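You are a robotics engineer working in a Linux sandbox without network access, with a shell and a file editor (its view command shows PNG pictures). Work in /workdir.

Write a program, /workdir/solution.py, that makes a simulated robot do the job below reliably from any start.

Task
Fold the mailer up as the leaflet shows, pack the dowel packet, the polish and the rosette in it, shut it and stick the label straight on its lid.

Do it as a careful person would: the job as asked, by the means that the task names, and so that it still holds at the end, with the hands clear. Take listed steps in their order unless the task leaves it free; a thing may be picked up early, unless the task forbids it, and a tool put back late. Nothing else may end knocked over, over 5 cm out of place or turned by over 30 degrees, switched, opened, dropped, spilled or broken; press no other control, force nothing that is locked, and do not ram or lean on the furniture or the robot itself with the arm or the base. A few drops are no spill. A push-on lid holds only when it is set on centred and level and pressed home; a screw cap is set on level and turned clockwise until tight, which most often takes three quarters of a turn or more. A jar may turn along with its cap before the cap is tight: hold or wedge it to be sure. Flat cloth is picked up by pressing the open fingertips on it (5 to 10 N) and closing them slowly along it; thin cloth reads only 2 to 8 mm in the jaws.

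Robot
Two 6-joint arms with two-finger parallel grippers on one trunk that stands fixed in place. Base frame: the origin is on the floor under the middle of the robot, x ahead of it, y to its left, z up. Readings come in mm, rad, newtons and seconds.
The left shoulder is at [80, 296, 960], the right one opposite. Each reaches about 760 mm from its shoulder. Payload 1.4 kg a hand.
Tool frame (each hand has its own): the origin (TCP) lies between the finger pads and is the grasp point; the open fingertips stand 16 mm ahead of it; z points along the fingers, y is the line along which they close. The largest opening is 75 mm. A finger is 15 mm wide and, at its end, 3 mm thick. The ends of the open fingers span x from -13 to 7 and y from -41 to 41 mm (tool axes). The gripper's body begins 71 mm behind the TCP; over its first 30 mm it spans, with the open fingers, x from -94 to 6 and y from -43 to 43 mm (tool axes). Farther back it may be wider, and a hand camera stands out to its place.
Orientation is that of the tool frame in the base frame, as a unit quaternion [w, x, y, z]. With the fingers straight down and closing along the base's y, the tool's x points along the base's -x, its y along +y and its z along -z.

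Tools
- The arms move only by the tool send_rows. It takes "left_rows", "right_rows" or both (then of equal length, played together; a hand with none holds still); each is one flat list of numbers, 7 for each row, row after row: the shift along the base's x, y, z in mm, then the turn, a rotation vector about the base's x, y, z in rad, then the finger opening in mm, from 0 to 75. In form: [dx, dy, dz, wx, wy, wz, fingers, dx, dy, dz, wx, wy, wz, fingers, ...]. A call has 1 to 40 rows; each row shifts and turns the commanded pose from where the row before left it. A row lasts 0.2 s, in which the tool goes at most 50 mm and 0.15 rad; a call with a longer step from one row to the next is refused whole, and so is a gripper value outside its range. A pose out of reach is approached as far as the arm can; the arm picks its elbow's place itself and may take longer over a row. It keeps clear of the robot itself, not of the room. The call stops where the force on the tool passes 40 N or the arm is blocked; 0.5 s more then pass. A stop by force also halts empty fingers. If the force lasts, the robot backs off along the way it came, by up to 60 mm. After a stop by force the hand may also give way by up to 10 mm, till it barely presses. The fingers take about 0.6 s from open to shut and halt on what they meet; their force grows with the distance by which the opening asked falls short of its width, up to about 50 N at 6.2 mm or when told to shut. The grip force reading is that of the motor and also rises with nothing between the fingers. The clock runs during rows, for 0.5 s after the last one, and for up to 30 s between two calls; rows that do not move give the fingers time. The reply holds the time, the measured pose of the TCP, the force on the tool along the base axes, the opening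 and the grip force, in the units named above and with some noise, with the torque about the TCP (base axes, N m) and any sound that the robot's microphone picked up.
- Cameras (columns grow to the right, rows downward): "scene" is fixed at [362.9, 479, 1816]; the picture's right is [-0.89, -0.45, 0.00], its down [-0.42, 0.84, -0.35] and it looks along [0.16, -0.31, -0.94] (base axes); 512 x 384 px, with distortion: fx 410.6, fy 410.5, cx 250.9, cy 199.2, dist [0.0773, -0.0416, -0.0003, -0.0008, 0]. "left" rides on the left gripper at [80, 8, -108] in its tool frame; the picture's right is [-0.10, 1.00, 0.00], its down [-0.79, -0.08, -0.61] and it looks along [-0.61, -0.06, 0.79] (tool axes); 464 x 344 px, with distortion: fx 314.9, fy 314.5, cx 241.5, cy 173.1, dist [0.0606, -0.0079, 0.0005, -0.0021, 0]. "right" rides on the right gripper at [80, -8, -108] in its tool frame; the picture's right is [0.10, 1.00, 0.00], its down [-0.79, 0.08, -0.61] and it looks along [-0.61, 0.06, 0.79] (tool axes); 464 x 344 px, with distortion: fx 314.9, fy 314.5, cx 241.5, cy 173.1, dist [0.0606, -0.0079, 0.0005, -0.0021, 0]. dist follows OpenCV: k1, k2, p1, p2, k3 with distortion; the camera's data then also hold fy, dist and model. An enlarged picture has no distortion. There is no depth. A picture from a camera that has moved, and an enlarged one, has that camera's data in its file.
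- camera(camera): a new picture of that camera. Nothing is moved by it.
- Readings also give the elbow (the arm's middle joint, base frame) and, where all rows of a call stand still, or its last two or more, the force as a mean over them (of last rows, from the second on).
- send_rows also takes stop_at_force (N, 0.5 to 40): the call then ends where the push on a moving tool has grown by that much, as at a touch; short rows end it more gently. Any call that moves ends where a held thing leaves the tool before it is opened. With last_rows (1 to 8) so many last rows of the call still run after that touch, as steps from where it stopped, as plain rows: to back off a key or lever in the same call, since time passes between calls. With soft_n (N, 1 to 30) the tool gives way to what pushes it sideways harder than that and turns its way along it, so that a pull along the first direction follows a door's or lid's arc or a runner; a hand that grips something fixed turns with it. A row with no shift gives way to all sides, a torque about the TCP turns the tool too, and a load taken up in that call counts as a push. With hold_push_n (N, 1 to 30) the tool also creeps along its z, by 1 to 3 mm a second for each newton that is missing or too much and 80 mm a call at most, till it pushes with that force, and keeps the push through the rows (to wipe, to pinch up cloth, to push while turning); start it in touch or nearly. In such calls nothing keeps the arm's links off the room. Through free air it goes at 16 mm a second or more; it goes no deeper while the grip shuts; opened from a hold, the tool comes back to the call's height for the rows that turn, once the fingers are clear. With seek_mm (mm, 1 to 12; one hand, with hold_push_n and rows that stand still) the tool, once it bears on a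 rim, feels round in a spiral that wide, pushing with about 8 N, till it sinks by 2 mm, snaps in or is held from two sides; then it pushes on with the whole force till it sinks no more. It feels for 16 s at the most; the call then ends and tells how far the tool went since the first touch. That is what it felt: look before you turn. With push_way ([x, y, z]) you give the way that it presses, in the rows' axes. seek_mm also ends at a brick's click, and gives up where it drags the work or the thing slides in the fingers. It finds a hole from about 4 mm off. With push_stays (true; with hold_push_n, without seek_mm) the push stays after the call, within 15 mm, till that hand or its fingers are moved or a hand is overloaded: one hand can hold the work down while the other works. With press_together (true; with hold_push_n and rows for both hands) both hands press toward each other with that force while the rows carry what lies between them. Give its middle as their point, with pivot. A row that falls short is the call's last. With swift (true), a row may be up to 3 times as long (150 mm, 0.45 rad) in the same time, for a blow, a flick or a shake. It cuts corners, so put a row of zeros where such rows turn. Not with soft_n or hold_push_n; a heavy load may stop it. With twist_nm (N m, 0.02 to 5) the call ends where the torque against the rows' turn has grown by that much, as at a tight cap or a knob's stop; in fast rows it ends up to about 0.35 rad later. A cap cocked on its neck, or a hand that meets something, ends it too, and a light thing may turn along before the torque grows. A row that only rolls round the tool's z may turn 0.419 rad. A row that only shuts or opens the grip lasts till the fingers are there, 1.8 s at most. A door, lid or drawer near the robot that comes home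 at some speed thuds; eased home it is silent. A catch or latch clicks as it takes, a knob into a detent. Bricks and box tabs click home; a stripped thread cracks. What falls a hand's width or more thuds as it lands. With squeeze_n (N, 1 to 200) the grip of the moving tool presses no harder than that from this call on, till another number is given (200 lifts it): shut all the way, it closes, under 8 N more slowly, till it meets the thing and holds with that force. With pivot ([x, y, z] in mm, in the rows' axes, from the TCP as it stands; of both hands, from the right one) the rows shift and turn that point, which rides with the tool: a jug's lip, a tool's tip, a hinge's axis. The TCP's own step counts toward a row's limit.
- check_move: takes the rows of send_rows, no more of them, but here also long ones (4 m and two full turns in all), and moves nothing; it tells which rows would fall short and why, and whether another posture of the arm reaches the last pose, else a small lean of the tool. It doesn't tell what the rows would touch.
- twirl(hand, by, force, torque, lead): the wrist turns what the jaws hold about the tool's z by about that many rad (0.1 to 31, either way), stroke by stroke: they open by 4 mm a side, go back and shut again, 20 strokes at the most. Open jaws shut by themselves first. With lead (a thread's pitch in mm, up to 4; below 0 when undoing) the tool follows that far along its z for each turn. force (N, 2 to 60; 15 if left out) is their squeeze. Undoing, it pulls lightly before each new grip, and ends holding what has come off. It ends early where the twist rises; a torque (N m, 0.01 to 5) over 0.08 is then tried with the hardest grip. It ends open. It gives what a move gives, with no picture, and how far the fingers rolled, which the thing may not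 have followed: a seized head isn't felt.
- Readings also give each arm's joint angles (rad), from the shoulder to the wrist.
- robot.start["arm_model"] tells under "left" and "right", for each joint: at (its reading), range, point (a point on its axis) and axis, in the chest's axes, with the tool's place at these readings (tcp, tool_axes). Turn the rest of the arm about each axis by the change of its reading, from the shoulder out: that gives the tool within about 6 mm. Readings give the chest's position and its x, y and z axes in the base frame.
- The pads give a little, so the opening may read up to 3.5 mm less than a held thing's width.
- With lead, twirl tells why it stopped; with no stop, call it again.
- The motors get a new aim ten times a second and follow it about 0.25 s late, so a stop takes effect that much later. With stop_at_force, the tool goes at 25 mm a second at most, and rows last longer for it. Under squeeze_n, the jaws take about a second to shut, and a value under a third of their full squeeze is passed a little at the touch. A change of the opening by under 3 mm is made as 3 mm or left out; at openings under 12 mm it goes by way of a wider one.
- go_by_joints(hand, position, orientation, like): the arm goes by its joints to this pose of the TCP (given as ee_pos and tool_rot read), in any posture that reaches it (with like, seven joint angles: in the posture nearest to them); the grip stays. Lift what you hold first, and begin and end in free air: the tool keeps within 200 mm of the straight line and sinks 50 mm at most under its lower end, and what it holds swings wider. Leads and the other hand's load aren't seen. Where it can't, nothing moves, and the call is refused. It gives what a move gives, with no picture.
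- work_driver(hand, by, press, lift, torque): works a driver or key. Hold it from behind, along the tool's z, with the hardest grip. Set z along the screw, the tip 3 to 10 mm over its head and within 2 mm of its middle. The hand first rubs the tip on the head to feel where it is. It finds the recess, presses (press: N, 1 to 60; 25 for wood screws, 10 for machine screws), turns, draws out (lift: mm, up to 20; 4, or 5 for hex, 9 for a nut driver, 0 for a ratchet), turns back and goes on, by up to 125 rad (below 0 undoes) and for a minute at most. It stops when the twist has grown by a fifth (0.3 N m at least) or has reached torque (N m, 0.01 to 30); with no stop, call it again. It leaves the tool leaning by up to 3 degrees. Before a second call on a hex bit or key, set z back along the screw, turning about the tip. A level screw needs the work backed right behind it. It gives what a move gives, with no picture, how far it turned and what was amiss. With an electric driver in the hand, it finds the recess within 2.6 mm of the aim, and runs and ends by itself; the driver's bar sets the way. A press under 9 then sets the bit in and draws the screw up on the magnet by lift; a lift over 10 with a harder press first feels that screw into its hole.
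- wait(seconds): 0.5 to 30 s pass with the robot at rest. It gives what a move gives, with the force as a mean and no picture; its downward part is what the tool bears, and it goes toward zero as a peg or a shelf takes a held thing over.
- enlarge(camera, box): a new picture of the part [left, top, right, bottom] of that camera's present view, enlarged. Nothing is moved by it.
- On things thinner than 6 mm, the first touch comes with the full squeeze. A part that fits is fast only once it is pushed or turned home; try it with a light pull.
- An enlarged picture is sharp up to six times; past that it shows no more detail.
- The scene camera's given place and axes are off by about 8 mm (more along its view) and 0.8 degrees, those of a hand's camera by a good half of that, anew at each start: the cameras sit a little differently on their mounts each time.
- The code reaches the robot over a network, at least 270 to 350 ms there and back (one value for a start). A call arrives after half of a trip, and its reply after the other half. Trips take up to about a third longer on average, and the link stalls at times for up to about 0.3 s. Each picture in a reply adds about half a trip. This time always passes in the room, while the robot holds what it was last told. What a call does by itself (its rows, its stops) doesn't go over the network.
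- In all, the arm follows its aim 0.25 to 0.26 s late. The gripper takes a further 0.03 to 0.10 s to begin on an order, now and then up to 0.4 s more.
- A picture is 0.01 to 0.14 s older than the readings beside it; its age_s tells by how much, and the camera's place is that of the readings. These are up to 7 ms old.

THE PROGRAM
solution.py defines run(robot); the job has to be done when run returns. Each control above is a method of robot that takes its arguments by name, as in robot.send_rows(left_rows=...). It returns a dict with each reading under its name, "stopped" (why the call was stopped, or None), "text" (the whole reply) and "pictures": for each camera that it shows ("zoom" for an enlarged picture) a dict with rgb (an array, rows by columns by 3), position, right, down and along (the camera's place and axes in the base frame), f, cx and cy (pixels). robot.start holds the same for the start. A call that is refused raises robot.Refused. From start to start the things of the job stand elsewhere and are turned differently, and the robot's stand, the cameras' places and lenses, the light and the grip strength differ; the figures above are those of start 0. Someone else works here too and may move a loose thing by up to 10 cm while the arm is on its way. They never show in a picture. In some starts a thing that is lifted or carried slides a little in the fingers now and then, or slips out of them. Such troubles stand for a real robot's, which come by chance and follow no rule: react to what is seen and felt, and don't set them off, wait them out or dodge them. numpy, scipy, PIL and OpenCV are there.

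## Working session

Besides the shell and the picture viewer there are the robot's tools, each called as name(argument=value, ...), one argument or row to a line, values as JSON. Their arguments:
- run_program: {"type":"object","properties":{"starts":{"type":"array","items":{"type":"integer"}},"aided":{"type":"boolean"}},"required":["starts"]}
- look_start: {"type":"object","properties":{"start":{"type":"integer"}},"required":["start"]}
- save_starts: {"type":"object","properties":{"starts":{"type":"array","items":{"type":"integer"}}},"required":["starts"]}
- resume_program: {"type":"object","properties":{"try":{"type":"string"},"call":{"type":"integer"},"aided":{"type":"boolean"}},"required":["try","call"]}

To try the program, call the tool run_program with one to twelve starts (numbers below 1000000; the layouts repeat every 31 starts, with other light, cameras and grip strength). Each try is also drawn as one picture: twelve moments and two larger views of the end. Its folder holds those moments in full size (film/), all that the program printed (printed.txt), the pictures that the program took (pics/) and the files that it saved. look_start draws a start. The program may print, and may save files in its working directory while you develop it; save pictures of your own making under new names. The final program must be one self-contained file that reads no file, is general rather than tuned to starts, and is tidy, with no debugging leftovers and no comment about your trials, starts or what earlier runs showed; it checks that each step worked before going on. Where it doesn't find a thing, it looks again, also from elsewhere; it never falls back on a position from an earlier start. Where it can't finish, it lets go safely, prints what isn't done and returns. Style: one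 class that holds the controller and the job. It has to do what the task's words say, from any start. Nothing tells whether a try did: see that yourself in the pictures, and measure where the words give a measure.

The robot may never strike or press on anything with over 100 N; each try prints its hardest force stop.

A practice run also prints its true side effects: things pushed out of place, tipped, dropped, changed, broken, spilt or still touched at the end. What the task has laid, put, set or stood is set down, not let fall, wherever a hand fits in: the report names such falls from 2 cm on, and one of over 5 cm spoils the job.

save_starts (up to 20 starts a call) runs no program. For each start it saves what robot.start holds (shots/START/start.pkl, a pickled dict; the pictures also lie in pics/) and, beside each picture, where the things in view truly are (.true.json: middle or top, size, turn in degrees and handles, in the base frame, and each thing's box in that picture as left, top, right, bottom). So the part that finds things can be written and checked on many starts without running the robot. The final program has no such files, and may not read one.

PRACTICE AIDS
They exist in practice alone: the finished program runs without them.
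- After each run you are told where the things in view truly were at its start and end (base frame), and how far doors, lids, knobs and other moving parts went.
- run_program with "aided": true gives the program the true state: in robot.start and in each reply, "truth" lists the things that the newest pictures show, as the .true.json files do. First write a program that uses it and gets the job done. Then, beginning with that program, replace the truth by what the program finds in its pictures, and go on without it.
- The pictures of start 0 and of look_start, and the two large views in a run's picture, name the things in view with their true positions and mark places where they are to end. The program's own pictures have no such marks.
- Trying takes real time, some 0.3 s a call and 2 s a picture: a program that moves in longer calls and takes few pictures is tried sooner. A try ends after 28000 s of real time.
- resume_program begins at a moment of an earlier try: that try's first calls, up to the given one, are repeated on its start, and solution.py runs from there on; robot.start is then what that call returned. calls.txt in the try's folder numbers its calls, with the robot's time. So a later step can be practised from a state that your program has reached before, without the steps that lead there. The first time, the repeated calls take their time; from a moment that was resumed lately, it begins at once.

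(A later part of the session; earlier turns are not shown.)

```bash
cd /workdir/dev; wc src/*.py; cat src/10_head.py
```

```text
   457   3098  20481 src/10_head.py
   373   2603  21515 src/20_arm.py
   250   1922  15374 src/30_vision.py
   147   1124   9169 src/40_find.py
   146   1086   9554 src/45_inspect.py
   241   1956  15928 src/50_plan.py
   349   3280  23393 src/60_fold.py
   313   1827  16429 src/70_do.py
   306   1615  15461 src/80_job.py
  2582  18511 147304 total
"""Fold a mailer from its flat blank, pack three things in it, shut it and label it.

Units are mm, N and degrees; joint angles are in rad. Poses are those of the true fingertips. The box's own frame
has its origin under the middle of the base, x to the right of the box, y toward the lid and z up.
"""
import re
from collections import Counter
from functools import partial
from itertools import product

import cv2
import numpy as np
from scipy.ndimage import distance_transform_edt, map_coordinates, uniform_filter1d
from scipy.optimize import least_squares
from scipy.sparse import csr_matrix
from scipy.sparse.csgraph import dijkstra
from scipy.spatial import cKDTree
from scipy.spatial.distance import cdist
from scipy.spatial.transform import Rotation

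TABLE = 740.0
CARD = 3.0
X, Y, Z = np.eye(3)
MIDDLE = np.array([450.0, 150.0, TABLE])

SIDES = {"left": -1, "right": 1}
OTHER = {"left": "right", "right": "left"}
JOINTS = [0, 1, 3, 4, 5, 6]
TIP = np.array([-1.0, 0.0, 16.0])
DOWN = np.diag([-1.0, 1.0, -1.0])
FRICTION = np.radians([0.36, 1.45, 0.95, 0.85, 0.9, 0.78])
# Spread of the commanded pose (shift, turn) and of the joints' friction: at first, and what each move adds.
DOUBT = np.r_[[3.0] * 3, [0.008] * 3, 0.25 * FRICTION]
DRIFT = np.r_[[0.25] * 3, [0.0004] * 3, 0.015 * FRICTION]
DEADBAND = np.radians([0.05, 0.05, 0.07, 0.1, 0.1, 0.3])
PLAY = np.radians([0.2, 0.08, 0.05, 0.06, 0.1, 0.09])
STIFFNESS = np.array([80e3, 80e3, 80e3, 11e3, 11e3, 11e3])
# Spread of an arm's errors: joint zeros, foot shift and tilt, camera shift and turn, sag, link lengths.
ARM_ERRORS = np.r_[0.015, 0.03, 0.03, 0.04, 0.04, 0.05, [10.0] * 3, 0.006, 0.012, 0.005, [4.5] * 3, [0.007] * 3,
                   0.002, 0.002, 0.01, [3.0] * 4]
ARM_USUAL = np.r_[np.zeros(10), -0.022, np.zeros(10), -5, 0, -2, -3]

# Balls that cover a hand, from the fingertips back: x, y, z from the tips, the finger they ride on, radius.
HAND = np.array([(x, s * y, z, s, r) for x, y, z, r in
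                 [(0, 1, -5, 6), (-1, 2, -17, 7), (-13, 2, -20, 7), (-4, 5, -38, 10), (-24, 5, -40, 10),
                  (-7, 9, -60, 13), (-30, 9, -60, 13), (-50, 9, -66, 13),
                  (-10, 12, -80, 15), (-44, 12, -80, 15), (-78, 12, -82, 15)] for s in (-1, 1)]
                + [(x, y, -101, 0, 17) for x in (-9, -44, -78) for y in (-40, -14, 14, 40)]
                + [(-44, 0, -140, 0, 36), (-44, 0, -182, 0, 38), (8, 0, -135, 0, 14), (35, 0, -133, 0, 13),
                   (58, 0, -130, 0, 13), (84, 0, -127, 0, 26)], float)
# Points along the four edges of a finger, from the tip of its pad.
FINGER = np.array([(x, y, -back) for back in np.arange(0, 56, 1.5)
                   for x in (7, -7 - 0.75 * back) for y in (0, np.interp(back, (0, 2, 28, 58), (1.5, 3, 7, 19)))])
# Balls along the links: link, part of its length, offset toward the wrist's motor, radius.
ARM = [(2, 1.0, 64, 44), (2, 0.5, 14, 44), (1, 1.0, 0, 46), (1, 0.8, 0, 42), (1, 0.6, 0, 46), (1, 0.4, 0, 52),
       (1, 0.2, 0, 54), (1, 0.0, 0, 56), (0, 0.6, 0, 60), (0, 0.25, 0, 60)]
RADII = np.r_[HAND[:, 4], [ball[3] for ball in ARM]]
UPPER_ARM = len(RADII) - 2
# How much nearer each ball may come to the card and the table while the fingers work on them.
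TOUCH = np.r_[[60] * 6, [16] * 16, np.zeros(len(RADII) - 22)]

# The blank's right half: parent, a point on the hinge, the way out from the hinge, outline.
HALF_BLANK = {
    "base": (None, (0, 0), (0, 1), [(0, -51.6), (93.2, -51.6), (93.2, 51.6), (0, 51.6)]),
    "front wall": ("base", (0, -51.6), (0, -1),
                   [(0, -93), (5.2, -94.4), (9.1, -98.2), (10.5, -103.8), (89.7, -103.8), (89.7, -51.6), (0, -51.6)]),
    "back wall": ("base", (0, 51.6), (0, 1), [(0, 51.6), (89.7, 51.6), (89.7, 104.6), (0, 104.6)]),
    "lid": ("back wall", (0, 104.6), (0, 1), [(0, 104.6), (81.5, 104.6), (81.5, 204), (0, 204)]),
    "tuck": ("lid", (0, 204), (0, 1),
             [(0, 204), (77, 204), (77, 229.5), (75.6, 237), (70.7, 245.3), (63, 250.2), (55, 251.7), (0, 251.7)]),
    "front ear": ("front wall", (89.7, -72), (1, 0),
                  [(89.7, -101.8), (111, -100.4), (135.5, -85.8), (135.5, -58.3), (131.5, -54), (89.7, -54)]),
    "back ear": ("back wall", (89.7, 72), (1, 0),
                 [(89.7, 54.7), (131.5, 54.7), (135.7, 58.5), (135.7, 86), (111, 100.6), (89.7, 102.3)]),
    "wing": ("lid", (81.5, 137), (1, 0), [(81.5, 107), (88.5, 108.3), (96.5, 112), (104.5, 118.5), (112, 127.5),
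                                          (125.4, 149.5), (125.4, 182.5), (81.5, 197.5)]),
    "outer wall": ("base", (93.2, 0), (1, 0),
                   [(93.2, -51.6), (100, -52.6), (146.2, -52.6), (146.2, 52.4), (100, 52.4), (93.2, 51.6)]),
    "wall top": ("outer wall", (146.2, 0), (1, 0), [(146.2, -48.8), (153.15, -48.4), (153.15, 48.4), (146.2, 48.8)]),
    "inner wall": ("wall top", (153.15, 0), (1, 0), [(153.15, -48.4), (202, -45.7), (202, -9), (204.4, -8),
                                                     (204.4, 8), (202, 9), (202, 45.7), (153.15, 48.4)]),
}
# For some panels: the last one in their row, the row's length, and how far out it is pushed once it stands upright.
ROWS = {"front wall": ("front wall", 52.2, 39), "back wall": ("tuck", 200.1, 80),
        "left outer wall": ("left inner wall", 108.8, 84), "right outer wall": ("right inner wall", 108.8, 84)}
LID_FLAPS = ("tuck", "left wing", "right wing")
SLOT = (83.6, 88.0, 10.7)
# A crease gives way at this moment for each mm of its length, and keeps a share of the angle beyond its give.
CREASE, KEEPS, GIVE = 0.75, 0.64, 14.0
CLAMP = 26.0
BALANCE = np.array([0.0, 52.0, 0.0])

# The things to pack: length, width (0 if round), height.
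THINGS = {"dowel packet": (56, 36, 20), "polish": (45, 0, 18), "rosette": (42, 0, 18)}
SPOTS = {"dowel packet": (0, -15), "polish": (39, 22), "rosette": (-39, 22)}
LABEL = (60.0, 80.0)
# Where the label's middle goes, and how far it stands out from the fingertips that hold it.
LABEL_SPOT = np.array([25.0, 2.0, 56.0])
OVERHANG = 66.0
FEEDER = (120.0, 118.0, 75.0)
# How an edge shows: against what is not card, against other card, or by the dashes of its cut flutes.
BARE, SHADE, FLUTES = range(3)
CELL = 4.0
GRID = np.stack(np.meshgrid(np.arange(120, 1000, CELL), np.arange(-680, 760, CELL), [TABLE], indexing="ij"), -1)[:, :, 0]


def vec(*a):
    return np.array(a, float)


def unit(v):
    return v / np.linalg.norm(v, axis=-1, keepdims=True)


def exp(v):
    return cv2.Rodrigues(np.asarray(v, float))[0]


def log(R):
    w = 0.5 * vec(R[2, 1] - R[1, 2], R[0, 2] - R[2, 0], R[1, 0] - R[0, 1])
    s, c = np.linalg.norm(w), 0.5 * (np.trace(R) - 1)
    if s < 1e-4:
        return w if c > 0 else cv2.Rodrigues(R)[0].ravel()
    return w * np.arctan2(s, c) / s


def turn(axis, degrees):
    return exp(np.asarray(axis) * np.radians(degrees))


def cos(degrees):
    return np.cos(np.radians(degrees))


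def sin(degrees):
    return np.sin(np.radians(degrees))


def heading(v):
    return np.degrees(np.arctan2(v[1], v[0]))


def wrap(degrees, period=360):
    return (degrees + period / 2) % period - period / 2


def cross(a, b):
    return np.stack([a[..., 1] * b[..., 2] - a[..., 2] * b[..., 1], a[..., 2] * b[..., 0] - a[..., 0] * b[..., 2],
                     a[..., 0] * b[..., 1] - a[..., 1] * b[..., 0]], -1)


def dot(a, b):
    return (a * b).sum(-1)


def tool_axes(along, across):
    """Axes of a hand whose fingers point one way and close as nearly as they can along another."""
    z = unit(np.asarray(along, float))
    y = unit(across - z * (z @ across))
    return np.array([cross(y, z), y, z]).T


def pusher(push, tilt, lean, flip):
    """Axes of a hand that closes along a level way; its tips tilt ahead along that way and lean to its left."""
    tilted = turn(cross(Z, push), -tilt)
    return tool_axes(tilted @ turn(push, lean) @ -Z, flip * tilted @ push)


def grip_pose(foot, heading, lean):
    """Where the fingertips are, and the hand's axes, when it grips a thing that stands at a place."""
    R = turn(Z, heading) @ pusher(X, 0, lean, -1)
    return foot + 13 * Z + 6 * R[:, 2], R


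def leaning(rng, most, count):
    """Random axes of a hand that points down or leans by up to so much."""
    angles = rng.uniform((0, 0, -180), (360, most, 180), (count, 3))
    return Rotation.from_euler("ZYZ", angles, degrees=True).as_matrix() @ DOWN


def reaching(foot, tips):
    """Axes of a hand that leans out from its arm's foot as suits the reach to these places."""
    out = (tips - foot)[..., :2]
    tilt = np.interp(np.linalg.norm(out, axis=-1), (250, 450, 680), (0, -22, -52))
    return Rotation.from_euler("ZY", np.stack([heading(out.T), tilt], -1), degrees=True).as_matrix() @ DOWN


def levers(tcp, R, points, axes):
    """How far the hand's weight hangs out from the shoulder, the elbow and the wrist."""
    return cross(tcp + R @ vec(-40, 0, -120) - points[1:4], axes[1:4])[:, 2]


def line(a, b, step):
    """Postures along the straight way from one to another."""
    n = int(np.abs((b - a) * [1.3, 1.3, 1.1, 0.8, 0.8, 0.6]).max() / step) + 1
    return a + (b - a) * (np.arange(n)[:, None] + 1) / n


def camera_axes(pic):
    u, _, vt = np.linalg.svd(np.array([pic["right"], pic["down"], pic["along"]], float).T)
    return u @ vt


def pixel(d, pic):
    """Pixels of points given in the camera's own axes."""
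    z = np.maximum(d[..., 2], 1.0)
    x, y = d[..., 0] / z, d[..., 1] / z
    k = pic.get("dist", np.zeros(5))
    r2 = np.minimum(x * x + y * y, 2.0)
    m = 1 + k[0] * r2 + k[1] * r2 * r2
    return np.stack([pic["f"] * (x * m + 2 * k[2] * x * y + k[3] * (r2 + 2 * x * x)) + pic["cx"],
                     pic.get("fy", pic["f"]) * (y * m + k[2] * (r2 + 2 * y * y) + 2 * k[3] * x * y) + pic["cy"]], -1)


def project(points, pic):
    return pixel((points - pic["at"]) @ pic["R"], pic)


def rays(uv, pic):
    """Unit rays through pixels, in the base frame."""
    d = np.zeros(np.shape(uv)[:-1] + (3,)) + Z
    for _ in range(4):
        d[..., :2] += (uv - pixel(d, pic)) / pic["f"]
    return unit(d) @ pic["R"].T


def sample(image, uv, outside=0.0):
    return map_coordinates(image, np.moveaxis(uv[..., ::-1], -1, 0), order=1, cval=outside)


def on_plane(uv, pic, z):
    """Where the rays through pixels meet a level plane."""
    d = rays(np.asarray(uv, float), pic)
    return pic["at"] + d * ((z - pic["at"][2]) / np.minimum(d[..., 2], -1e-3))[..., None]


def blobs(mask):
    """Outlines of the separate parts of a mask."""
    found = cv2.findContours(mask.astype(np.uint8), cv2.RETR_EXTERNAL, cv2.CHAIN_APPROX_NONE)[0]
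    return [contour[:, 0] for contour in found if len(contour) > 12]


def filled(shape, polygon):
    return cv2.fillPoly(np.zeros(shape, np.uint8), [np.round(polygon).astype(np.int32)], 1) > 0


def hull(points):
    return cv2.convexHull(np.asarray(points, np.float32))[:, 0]


def block(middle, size, yaw=0.0):
    """Points through a box, or a disc if it has no width, that stands at a place on the table."""
    length, width, height = size
    if width:
        plan = np.array(list(product(*(np.linspace(-a / 2, a / 2, int(a / 10) + 2) for a in (length, width)))))
    else:
        plan = np.array([(r * cos(a), r * sin(a)) for r in (length / 5, length / 2) for a in range(0, 360, 20)])
    points = [np.c_[plan, np.full(len(plan), z)] for z in np.linspace(0, height, int(height / 12) + 2)]
    return np.concatenate(points) @ turn(Z, yaw).T + vec(middle[0], middle[1], TABLE)


def disc(radius):
    return cv2.getStructuringElement(cv2.MORPH_ELLIPSE, (2 * radius + 1,) * 2)


def blank_panels():
    """Each panel's hinge, its map (4 pixels a mm), and points over its face and along its rim."""
    panels = {}
    for part, (parent, hinge, way, outline) in HALF_BLANK.items():
        outline = np.array(outline, float)
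        if way[0] == 0:
            layouts = [(part, parent, 1, np.r_[outline, outline[::-1] * [-1, 1]])]
        else:
            layouts = [(f"{side} {part}", parent if parent in panels else f"{side} {parent}", s, outline[::s] * [s, 1])
                       for side, s in SIDES.items()]
        for name, mother, s, polygon in layouts:
            polygon = polygon[(polygon[:, 0] != 0) | (part == "front wall") & (polygon[:, 1] < -60)]
            loops = [polygon] + [vec((a, -SLOT[2]), (a, SLOT[2]), (b, SLOT[2]), (b, -SLOT[2]))
                                 for a, b in (SLOT[:2], (-SLOT[1], -SLOT[0])) if part == "base"]
            rim, normals = [], []
            for loop in loops:
                for a, b in zip(loop, np.roll(loop, -1, 0)):
                    length = np.linalg.norm(b - a)
                    count = int((length - 1) / 4)
                    for u in (np.arange(count) + 0.5) / max(count, 1):
                        rim.append([*(a + (b - a) * (1.5 + u * (length - 3)) / length), CARD / 2])
                        normals.append([(b - a)[1] / length, (a - b)[0] / length, 0])
            corner = polygon.min(0) - 1
            image = np.zeros((4 * (np.ptp(polygon, axis=0) + 2)).astype(int)[::-1], np.uint8)
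            cv2.fillPoly(image, [np.round(4 * (loop - corner)).astype(np.int32) for loop in loops], 1)
            face = np.argwhere(image[14::28, 14::28])[:, ::-1] * 7 + 3.5 + corner
            out = vec(s * way[0], way[1], 0)
            panels[name] = dict(parent=mother, hinge=vec(s * hinge[0], hinge[1], CARD / 2), out=out, axis=cross(out, Z),
                                corner=corner, map=image, rim=np.array(rim), normals=np.array(normals),
                                points=np.r_[rim, np.c_[face, np.full(len(face), CARD / 2)]],
                                chain=[name] + (panels[mother]["chain"] if mother else []))
            reach = (polygon - panels[name]["hinge"][:2]) @ out[:2]
            panels[name]["moment"] = CREASE * np.ptp(polygon[reach < 1] @ cross(out, Z)[:2])
    return panels


def over(name, points):
    """Which points, given in the flat blank's frame, lie over or under a panel."""
    panel = PANELS[name]
    size = np.array(panel["map"].shape[::-1])
    u, v = np.clip(4 * (points[:, :2] - panel["corner"]) + 0.5, 0, size - 1).astype(int).T
    return panel["map"][v, u] > 0


PANELS = blank_panels()
NAMES = list(PANELS)
# All points along the panels' rims: their panels, their ways out, and which lie on a cut, not on a crease.
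RIM, OUTWARD = (np.concatenate([PANELS[name][key] for name in NAMES]) for key in ("rim", "normals"))
OWNER = np.repeat(np.arange(len(NAMES)), [len(PANELS[name]["rim"]) for name in NAMES])
CUT = ~np.any([over(name, RIM + 0.7 * OUTWARD) for name in NAMES], 0)
# The panel of each of the card's points.
SOURCE = np.repeat(np.arange(len(NAMES)), [len(PANELS[name]["points"]) for name in NAMES])
# For each crease, the panels that it carries.
RIDES = {name: np.array([name in PANELS[other]["chain"] for other in NAMES]) for name in NAMES}


def panel_frames(angles):
    """For each panel, the turn and shift that take it from the flat blank to its folded place."""
    frames = {"base": (np.eye(3), np.zeros(3))}
    for name in NAMES[1:]:
        panel = PANELS[name]
        R, t = frames[panel["parent"]]
        folded = R @ turn(panel["axis"], angles[name])
        frames[name] = folded, t + (R - folded) @ panel["hinge"]
    return frames


def card_points(angles):
    return np.concatenate([PANELS[name]["points"] @ R.T + t for name, (R, t) in panel_frames(angles).items()])


def placed(angles, name, point):
    """Where a point of a panel, given in the flat blank's frame, has got to."""
    R, t = panel_frames(angles)[name]
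    return R @ point + t


def touching(angles, name, point, R, lead):
    """Where a pad's tip is when its finger touches a panel's face near a point on it, and the way that it pushes.

    The finger is the one on the side of the tool's y given by lead; with lead 0 the fingers are shut."""
    (axes, shift), face = panel_frames(angles)[name], -1 if point[2] else 1
    finger = np.concatenate([FINGER * [1, side, 1] for side in ([lead] if lead else [1, -1])]) @ R.T @ axes
    depth = (face * finger[over(name, finger + point), 2]).max(initial=0)
    return axes @ (point - face * depth * Z) + shift, face * axes[:, 2]


def sole(R, opening=0.0):
    """How far the fingers' lowest corner lies below the middle of their tips, for one or many sets of axes."""
    return -(np.concatenate([FINGER * [1, s, 1] + s * opening / 2 * Y for s in (1, -1)]) @ R[..., 2, :].T).min(0)


def finger_gap(card, tips, Rs, openings):
    """How near the fingers come to a tree of the card's points, up to 7 mm, in one or many poses."""
    local = np.concatenate([FINGER * [1, s, 1] + np.multiply.outer(openings, [s * Y / 2]) for s in (1, -1)], -2)
    return card.query(tips[..., None, :] + local @ Rs.swapaxes(-1, -2), distance_upper_bound=7)[0].min(-1, initial=7)


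def limited(v, most):
    return v * min(1, most / (np.linalg.norm(v) + 1e-9))


def span(rest):
    """How far a crease that rests at an angle bends on before it gives way."""
    return max(rest, 0) * (1 / KEEPS - 1) + GIVE


def spring(name, rest, angle):
    """The moment with which a crease resists at an angle."""
    return PANELS[name]["moment"] * np.clip((angle - rest) / span(rest), 0.02, 1)


def sprung(angle):
    """The angle to which a crease springs back from this one."""
    return KEEPS * (angle - GIVE)


def bowed(angles, names, point, push):
    """The angles of the creases between a push on a point and the crease that it works on."""
    panels = {name: PANELS[name] for name in names}
    return {name: angles[name] + span(angles[name]) * min(push * (point - p["hinge"]) @ p["out"] / p["moment"], 1)
            for name, p in panels.items()}


def needed_press(holds, tips, forces):
    """How hard each of some points must be held down, for the mailer neither to slide nor to tip under these pushes."""
    twist = np.abs(cross(tips - holds[:, None], forces)[..., 2]) / np.where(np.abs(holds[:, :1]) < 93.2, 90, 45)
    press = (forces[:, 2] + (np.linalg.norm(forces[:, :2], axis=1) + twist) / 0.55).max(1)
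    for way, edge in ((X, 93.2), (-X, 93.2), (Y, 51.6), (-Y, 51.6)):
        tipping = (forces[:, 2] * (edge - tips @ way) + forces @ way * tips[:, 2]).max()
        lever = edge - holds @ way
        hinged = tipping + forces[:, 2].max() * 60 * (lever < -53) - 65
        press = np.maximum(press, np.where(lever > 0, (tipping - 50) / np.maximum(lever, 1), hinged))
    return press


def side_wall(side, outer, bend):
    """A side wall's three angles, from the first and the sum of the other two."""
    top = np.interp(bend, (0, 75, 180), (0, 72, 86))
    return {f"{side} outer wall": outer, f"{side} wall top": top, f"{side} inner wall": bend - top}


def bend_of(angles, side):
    return angles[f"{side} wall top"] + angles[f"{side} inner wall"]


def row_and_ears(side):
    return [f"{side} {part}" for part in ("outer wall", "back ear", "front ear")]


def locked(angles, side):
    return angles[f"{side} outer wall"] > 80 and bend_of(angles, side) > 160


def pushed_back(angles):
    """The folds with an open lid as far back as a hand that reaches under it may push it."""
    return {**angles, "lid": 23} if 23 < angles["lid"] < 50 else angles


def stop(tip, R, opening=0.0, folds=None, force=0 * Z):
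    """A pose on a hand's way in the box's frame, with the folds that have changed by then and the push it takes."""
    return dict(tip=tip, R=R, opening=opening, folds=folds or {}, force=force)


def shifted(way, shift):
    return [{**s, "tip": s["tip"] + shift} for s in way]


def fold(name, lay_out, action, *outcomes):
    """A step of the folding: its name, what lays out its work, its action, and the angles that should or may come of it."""
    return name, lay_out, action, outcomes


def cast(origin, directions, frames):
    """The panel that each ray meets first (-1 for none), and how far off."""
    first, distance = np.full(len(directions), -1), np.full(len(directions), 1e5)
    for name, (R, t) in frames.items():
        o, d = (origin - t) @ R, directions @ R
        far = ((CARD if o[2] > CARD / 2 else 0) - o[2]) / np.where(d[:, 2] == 0, 1e-9, d[:, 2])
        hit = over(name, o + far[:, None] * d) & (far > 0) & (far < distance)
        first[hit], distance[hit] = NAMES.index(name), far[hit]
    return first, distance


def box_frame(place):
    return turn(Z, place[2]), vec(place[0], place[1], TABLE)


class Failure(Exception):
    """A step that could not be done."""
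```

```bash
cd /workdir/dev; cat src/50_plan.py
```

```text
    # ---------------------------------------------------------------- planning

    def lay_out(self, angles, creases, script, choices, *holds):
        """All ways to work on some creases, one for each (drawback, settings), and all holds for the other hand.

        Ways in which the fingers come near card that these creases do not carry count as worse."""
        ways = [script(*settings) for _, *settings in choices]
        cards = [card_points({**angles, **s["folds"]}) for s in ways[0]]
        work = {key: np.array([[s[key] for s in way] for way in ways], float) for key in ("tip", "R", "opening", "force")}
        gap, carried = np.full(len(ways), 7.0), np.any([RIDES[name] for name in creases], 0)[SOURCE]
        for i, card in enumerate(cards):
            card = cKDTree(card[~carried & (card[:, 2] > 2 * CARD)])
            gap = np.minimum(gap, finger_gap(card, *(work[key][:, i] for key in ("tip", "R", "opening"))))
        return dict(work, settings=choices, ways=ways, cards=[cKDTree(card) for card in cards], hands=list(SIDES), gap=gap,
                    cost=[choice[0] for choice in choices] + (7 - gap) ** 2, holds=holds and self.clear_of(holds, cards))

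    @staticmethod
    def presses(areas, count=12000):
        """Ways to press on one of some areas, each given by its x and y limits and its drawback; and their level."""
        rng = np.random.default_rng(1)
        opening = rng.choice((0.0, 36.0, 62.0), count)
        angles = rng.uniform((0, -58, -180), (360, 58, 180), (count, 3))
        angles[opening > 0, 2] = 0
        Rs = Rotation.from_euler("ZYZ", angles, degrees=True).as_matrix() @ DOWN
        area, half = np.array(areas, float)[rng.integers(len(areas), size=count)], np.abs(Rs[:, :2, 1].T * opening / 2).T
        low, high = np.sort(area[:, :4].reshape(-1, 2, 2)).transpose(2, 0, 1) + [half, -half]
        tips = np.c_[low + rng.random((count, 2)) * (high - low), CARD + sole(Rs)]
        holds = dict(tip=np.stack([tips, tips + 10 * Z - 35 * Rs[..., 2]], 1), R=np.stack([Rs, Rs], 1),
                     opening=np.c_[opening, opening], cost=np.abs(angles[:, 1]) / 15 + area[:, 4] + 2 * (opening == 0))
        return {key: value[(high >= low).all(1)] for key, value in holds.items()}, 9

    @staticmethod
    def clamps(sides=(), front=False, lid=None):
        """Ways to hold finished walls, or a lid with this frame by an edge, between the jaws; and their level."""
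        if lid:
            found = [(lid[0] @ vec(s * 66, y, CARD / 2) + lid[1], -85 * R[:, 2], R, abs(slope - 35) / 10 + (165 - y) / 10)
                     for s, y, slope, flip in product((1, -1), (145, 155, 165), range(15, 60, 10), (1, -1))
                     for R in [lid[0] @ tool_axes(vec(-s * cos(slope), -sin(slope), 0), flip * Z)] if R[2, 0] > 0 or y < 150]
        else:
            spots = [(vec(SIDES[side] * 89.7, y, 42), X) for side, y in product(sides, range(-30, 13, 6))]
            spots += [(vec(s * x, -51.6, 42), Y) for x in range(22, 65, 7) for s in (1, -1) if front]
            found = [(tip + up * Z, (28 - up) * Z - 40 * R[:, 2] * [1, 1, 0] if front else 25 * (Z - R[:, 2]), R, abs(lean) / 20 + up)
                     for (tip, across), up, lean, flip in product(spots, (0, 4) if front else (0,), range(-60, 61, 5), (1, -1))
                     for R in [pusher(across, 0, lean, flip)]]
        tips, backs, Rs, costs = (np.array(part) for part in zip(*found))
        return dict(tip=np.stack([tips, tips + backs], 1), R=np.stack([Rs, Rs], 1), opening=np.full((len(tips), 2), CLAMP),
                    cost=costs), 300 if lid else 60

    @staticmethod
    def clear_of(kinds, cards):
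        """Those of some kinds of holds that keep clear of the card as it moves, and of all of it above their level."""
        swept, clear = cKDTree(np.unique(np.concatenate(cards).round(), axis=0)), []
        moving = [card[np.abs(card - cards[0]).max(1) > 1] for card in cards]
        for holds, level in kinds:
            local = HAND[:, :3] + np.multiply.outer(holds["opening"][:, 0] / 2, HAND[:, 3])[..., None] * Y
            balls = holds["tip"][:, :, None] + (local @ holds["R"][:, 0].transpose(0, 2, 1))[:, None]
            gap = swept.query(balls, distance_upper_bound=80)[0] - CARD / 2 + TOUCH[:len(HAND)] - HAND[:, 4]
            avoided = cKDTree(np.concatenate(moving + [cards[0][cards[0][:, 2] > level]]))
            fingers = avoided.query(balls[:, :, :22], distance_upper_bound=40)[0] - HAND[:22, 4]
            k = np.flatnonzero((gap.min((1, 2)) > 4) & (fingers.min((1, 2)) > 5))[:700]
            if holds["opening"][0, 0] == CLAMP:
                k = k[finger_gap(cKDTree(cards[0]), holds["tip"][k, 0], holds["R"][k, 0], CLAMP) > 5]
            clear.append({key: value[k] for key, value in holds.items()})
        return dict({key: np.concatenate([holds[key] for holds in clear]) for key in clear[0]}, cards=[swept, swept])

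    def rate(self, hand, options, place):
        """The options that this hand can do at a place: their numbers, their room to spare and the arm's balls."""
        M, origin = box_frame(place)
        q, slack = self.solve(hand, origin + options["tip"] @ M.T, M @ options["R"])
        k = np.flatnonzero(slack.min(1) > 0.07)
        balls = self.balls(hand, q[k], options["opening"][k])
        spare = 80 * slack[k].min(1)
        for i, card in enumerate(options["cards"]):
            spare = np.minimum(spare, self.gaps(balls[:, i], card, place, touch=TOUCH).min(1))
        return k[spare > 3], spare[spare > 3], balls[spare > 3]

    def choose(self, work, place):
        """The best hand, way and hold for a piece of work at a place, or None."""
        holds, best, (M, origin) = work["holds"], dict(score=-np.inf), box_frame(place)
        for hand in work["hands"]:
            k, spare, balls = self.rate(hand, work, place)
            if len(k) and holds:
                j, free, others = self.rate(OTHER[hand], holds, place)
                free = np.minimum(free, origin[0] + holds["tip"][j, 0] @ M[0] - self.edge - 5)
                if not len(j):
                    continue
                first = np.argsort(holds["cost"][j] - np.minimum(free, 15))[:300]
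                j, free, others = j[first], free[first], others[first]
            merits = np.minimum(spare, 15) - work["cost"][k]
            for i in np.argsort(-merits)[:12]:
                plan = dict(settings=work["settings"][k[i]], hand=hand, way=work["ways"][k[i]], score=merits[i])
                if merits[i] <= best["score"]:
                    break
                if not holds:
                    best = plan
                    continue
                path, radii = balls[i].reshape(-1, 3), np.tile(RADII, len(balls[i]))
                apart = (cdist(others[:, 0].reshape(-1, 3), path) - radii).min(1).reshape(len(j), -1)
                apart = np.minimum((apart - RADII).min(1) - 6, free)
                pressed = holds["opening"][j, 0] != CLAMP
                press = pressed * needed_press(holds["tip"][j, 0], work["tip"][k[i]], work["force"][k[i]])
                scores = merits[i] + np.minimum(apart, 15) - 15 - holds["cost"][j] - np.maximum(press - 9, 0)
                scores[(apart < 3) | (press > 24)] = -np.inf
                for n in np.argsort(-scores)[:8]:
                    if scores[n] <= best["score"]:
                        break
                    hold = [stop(tip, holds["R"][j[n], 0], holds["opening"][j[n], 0]) for tip in holds["tip"][j[n]]]
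                    force = pressed[n] * np.clip(1.7 * press[n], 15, 22)
                    sunk = self.sunk(OTHER[hand], origin + M @ hold[0]["tip"], M @ hold[0]["R"], force)
                    if ((np.minimum(self.clearance(sunk), (cdist(sunk, path) - radii).min(1)) - RADII)[22:UPPER_ARM] > 0).all():
                        best = dict(plan, hold=hold, press=force, score=scores[n])
        return best if "way" in best else None

    def sunk(self, hand, tip, R, force):
        """The balls of an arm as it is commanded in order to press down: the robot keeps these clear of itself."""
        q = self.solve(hand, tip, R)[0]
        return self.balls(hand, q - force * self.true_pose(hand, q)[2][2] / STIFFNESS, 0.0)

    def handles(self):
        """Grips by which the mailer can be slid: a press on it, the fingers spread in the notch, or the front wall."""
        angle = self.angles["front wall"]
        if self.angles["lid"] + self.angles["back wall"] > 165:
            return [stop(vec(0, 0, LABEL_SPOT[2] + 3), None)]
        if angle < 14:
            notches = [stop(vec(0, -105, 4), pusher(X, 0, lean, flip), 18) for lean, flip in product((-2, -12), (1, -1))]
            return [stop(vec(0, y, CARD + 3), None) for y in (0, -75)] + notches * (angle < 5)
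        if angle < 60:
            notch = PANELS["front wall"]["hinge"] + turn(X, -angle) @ vec(0, -46.5, 0)
            return [stop(notch + R @ vec(-7, 0, 8), R, 17) for roll, pitch in product((0, -16, 16), (-18, 0, 18))
                    for R in [turn(Y, roll) @ turn(X, pitch) @ tool_axes(-Z, X)]]
        spots = [(-30, 0, 0), (30, 25, 0), (-30, -25, 0)] + [(30, 0, 90 - angle)] * int(angle < 80)
        fronts = [stop(placed(self.angles, "front wall", vec(x, -95, CARD / 2)) + 8 * R[:, 2], R, CLAMP)
                  for flip, (x, lean, tilt) in product((-1, 1), spots) for R in [pusher(Y, tilt, lean, flip)]]
        sides = [stop(vec(s * 89.7, y, z), pusher(X, 0, lean, flip), CLAMP) for (y, z, lean, flip), (side, s) in
                 product(((-14, 40, 40, -1), (-27, 40, 25, -1), (-12, 46, 25, 1), (0, 46, 30, 1)), SIDES.items())
                 if locked(self.angles, side)]
        return fronts + sides

    def handle_pose(self, hand, grip, Ms, origins):
        tips = origins + Ms @ grip["tip"]
        return tips, reaching(self.chain[hand]["foot"], tips) if grip["R"] is None else Ms @ grip["R"]

    def routes(self):
        """All places to which the mailer can be slid, what that costs, and a function that gives the legs there."""
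        axes = [self.place[i] + step * np.arange(np.floor((low - self.place[i]) / step), (high - self.place[i]) / step + 1)
                for i, (low, high, step) in enumerate([(self.edge - 20, 580, 15), (-130, 440, 15)])]
        axes.append(self.place[2] + 7.5 * np.arange(48))
        cells = np.stack(np.meshgrid(*axes, indexing="ij"), -1)
        shape, cells = cells.shape[:3], cells.reshape(-1, 3)
        start = np.abs(cells - self.place).sum(1).argmin()
        Ms, origins = Rotation.from_euler("z", cells[:, 2:], degrees=True).as_matrix(), cells * [1, 1, 0] + TABLE * Z

        card = card_points(self.angles)
        balance = Ms[:, 0] @ card.mean(0) + origins[:, 0] - self.edge
        clearance = np.minimum(balance - 20, 30)
        rim = np.concatenate([PANELS[name]["rim"] @ R.T + t for name, (R, t) in panel_frames(self.angles).items()])
        for point in rim[np.unique(np.round(rim / 20), axis=0, return_index=True)[1]]:
            points = Ms @ point + origins
            clearance = np.minimum(clearance, self.clearance(points) - 3)
        valid = np.flatnonzero(clearance >= min(10, clearance[start] - 2))

        tree, edges = cKDTree(card_points(pushed_back(self.angles))), []
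        grips = [grip for grip in self.handles() if grip["R"] is None
                 or (tree.query(grip["tip"] + HAND[22:, :3] @ grip["R"].T)[0] > HAND[22:, 4] + 6).all()
                 and (grip["opening"] < 20 or finger_gap(tree, grip["tip"], grip["R"], grip["opening"]) > 5)]
        modes = list(product(sorted(SIDES.keys() - self.carried), grips[:9]))
        if not modes:
            raise Failure("the mailer offers no hold by which to slide it")
        size, number = len(cells), np.arange(len(cells)).reshape(shape)
        for m, (hand, grip) in enumerate(modes, 1):
            tips, Rs = self.handle_pose(hand, grip, Ms[valid], origins[valid])
            q, slack = self.solve(hand, tips, Rs)
            slack = np.minimum(slack, self.solve(hand, tips - 45 * Rs[..., 2], Rs)[1])
            k = (slack > 0.08) & ((grip["R"] is not None) | (cells[valid, 2] == cells[start, 2]))
            k &= (grip["R"] is not None) | (origins[valid, 0] + Ms[valid, 0] @ grip["tip"] > self.edge + 15)
            balls = self.balls(hand, q[k], grip["opening"])
            wrist = (balls[:, len(HAND):][:, :3] - origins[valid[k], None]) @ Ms[valid[k]]
            k[k] = (self.gaps(balls, touch=TOUCH).min(1) > 5) & (tree.query(wrist, distance_upper_bound=52)[0] > 52).all(1)
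            usable = np.zeros(size, bool)
            usable[valid[k]] = True
            here = valid[k]
            edges += [(here, here + m * size, np.full(len(here), 300.0 + m)), (here + m * size, here, np.ones(len(here)))]
            for step in product((-1, 0, 1), repeat=3):
                there = np.roll(number, step, (0, 1, 2)).ravel()[here]
                ok = usable[there] & (np.abs(cells[there] - cells[here])[:, :2].max(1) < 16) & any(step)
                weight = np.linalg.norm(np.multiply(step, (15, 15, 20))) * (1 + (30 - clearance[there[ok]]) / 10)
                edges.append((here[ok] + m * size, there[ok] + m * size, weight))
        a, b, weight = (np.concatenate(part) for part in zip(*edges))
        cost, previous = dijkstra(csr_matrix((weight, (a, b)), ((len(modes) + 1) * size,) * 2), indices=start,
                                  return_predecessors=True)
        k = np.flatnonzero(np.isfinite(cost[:size]) & (clearance > 14) & (balance > 50))

        def first_leg(i):
            nodes = [k[i]]
            if k[i] == start:
                return None
            while nodes[0] != start:
                nodes.insert(0, previous[nodes[0]])
            nodes = np.array(nodes[1:])
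            end = np.flatnonzero(nodes < size)[0]
            path = cells[nodes[:end] % size]
            path[:, 2] = np.unwrap(path[:, 2], period=360)
            return *modes[nodes[0] // size - 1], path

        return cells[k], cost[k] + 15 * (30 - clearance[k]), first_leg

    def best_place(self, works, places, costs):
        """The number of the place that suits the first piece of work and as many of the next as can be."""
        def reach(hand, options):
            few = self.rng.permutation(len(options["tip"]))[:40]
            tips = origins[going, None, None] + np.einsum("pij,wsj->pwsi", Ms[going], options["tip"][few, 1::3])
            slack = self.solve(hand, tips, Ms[going, None, None] @ options["R"][few, 1::3])[1].min(2)
            return np.clip(slack - 0.05, 0, 0.2).sum(1)

        pool = self.rng.permutation(len(places))[:2500]
        Ms = Rotation.from_euler("z", places[pool, 2:], degrees=True).as_matrix()
        origins, ease, going = places[pool] * [1, 1, 0] + TABLE * Z, -costs[pool] / 1500, np.ones(len(pool), bool)
        for work in works:
            best = np.zeros(len(pool))
            best[going] = np.max([np.minimum(reach(hand, work), 2 * reach(OTHER[hand], work["holds"]) if work["holds"] else 2)
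                                  for hand in work["hands"]], 0)
            going &= best > 0
            ease += going * (2 + np.minimum(best, 2) / 2)
        tried, best = [], (0, None)
        for i in pool[np.argsort(-ease)]:
            if len(tried) >= (40 if best[0] > 50 * len(works) else 120):
                break
            if any(np.abs(np.r_[places[i, :2] - p[:2], 3 * wrap(places[i, 2] - p[2])]).max() < 25 for p in tried):
                continue
            tried.append(places[i])
            total = -costs[i] / 150
            for n, work in enumerate(works):
                plan = total + 75 * (len(works) - n) > best[0] and self.choose(work, places[i])
                if not plan:
                    break
                total += 60 + plan["score"]
            if total > best[0]:
                best = total, i
        self.note("best", best[0], len(works), len(tried))
        return best[1]
```

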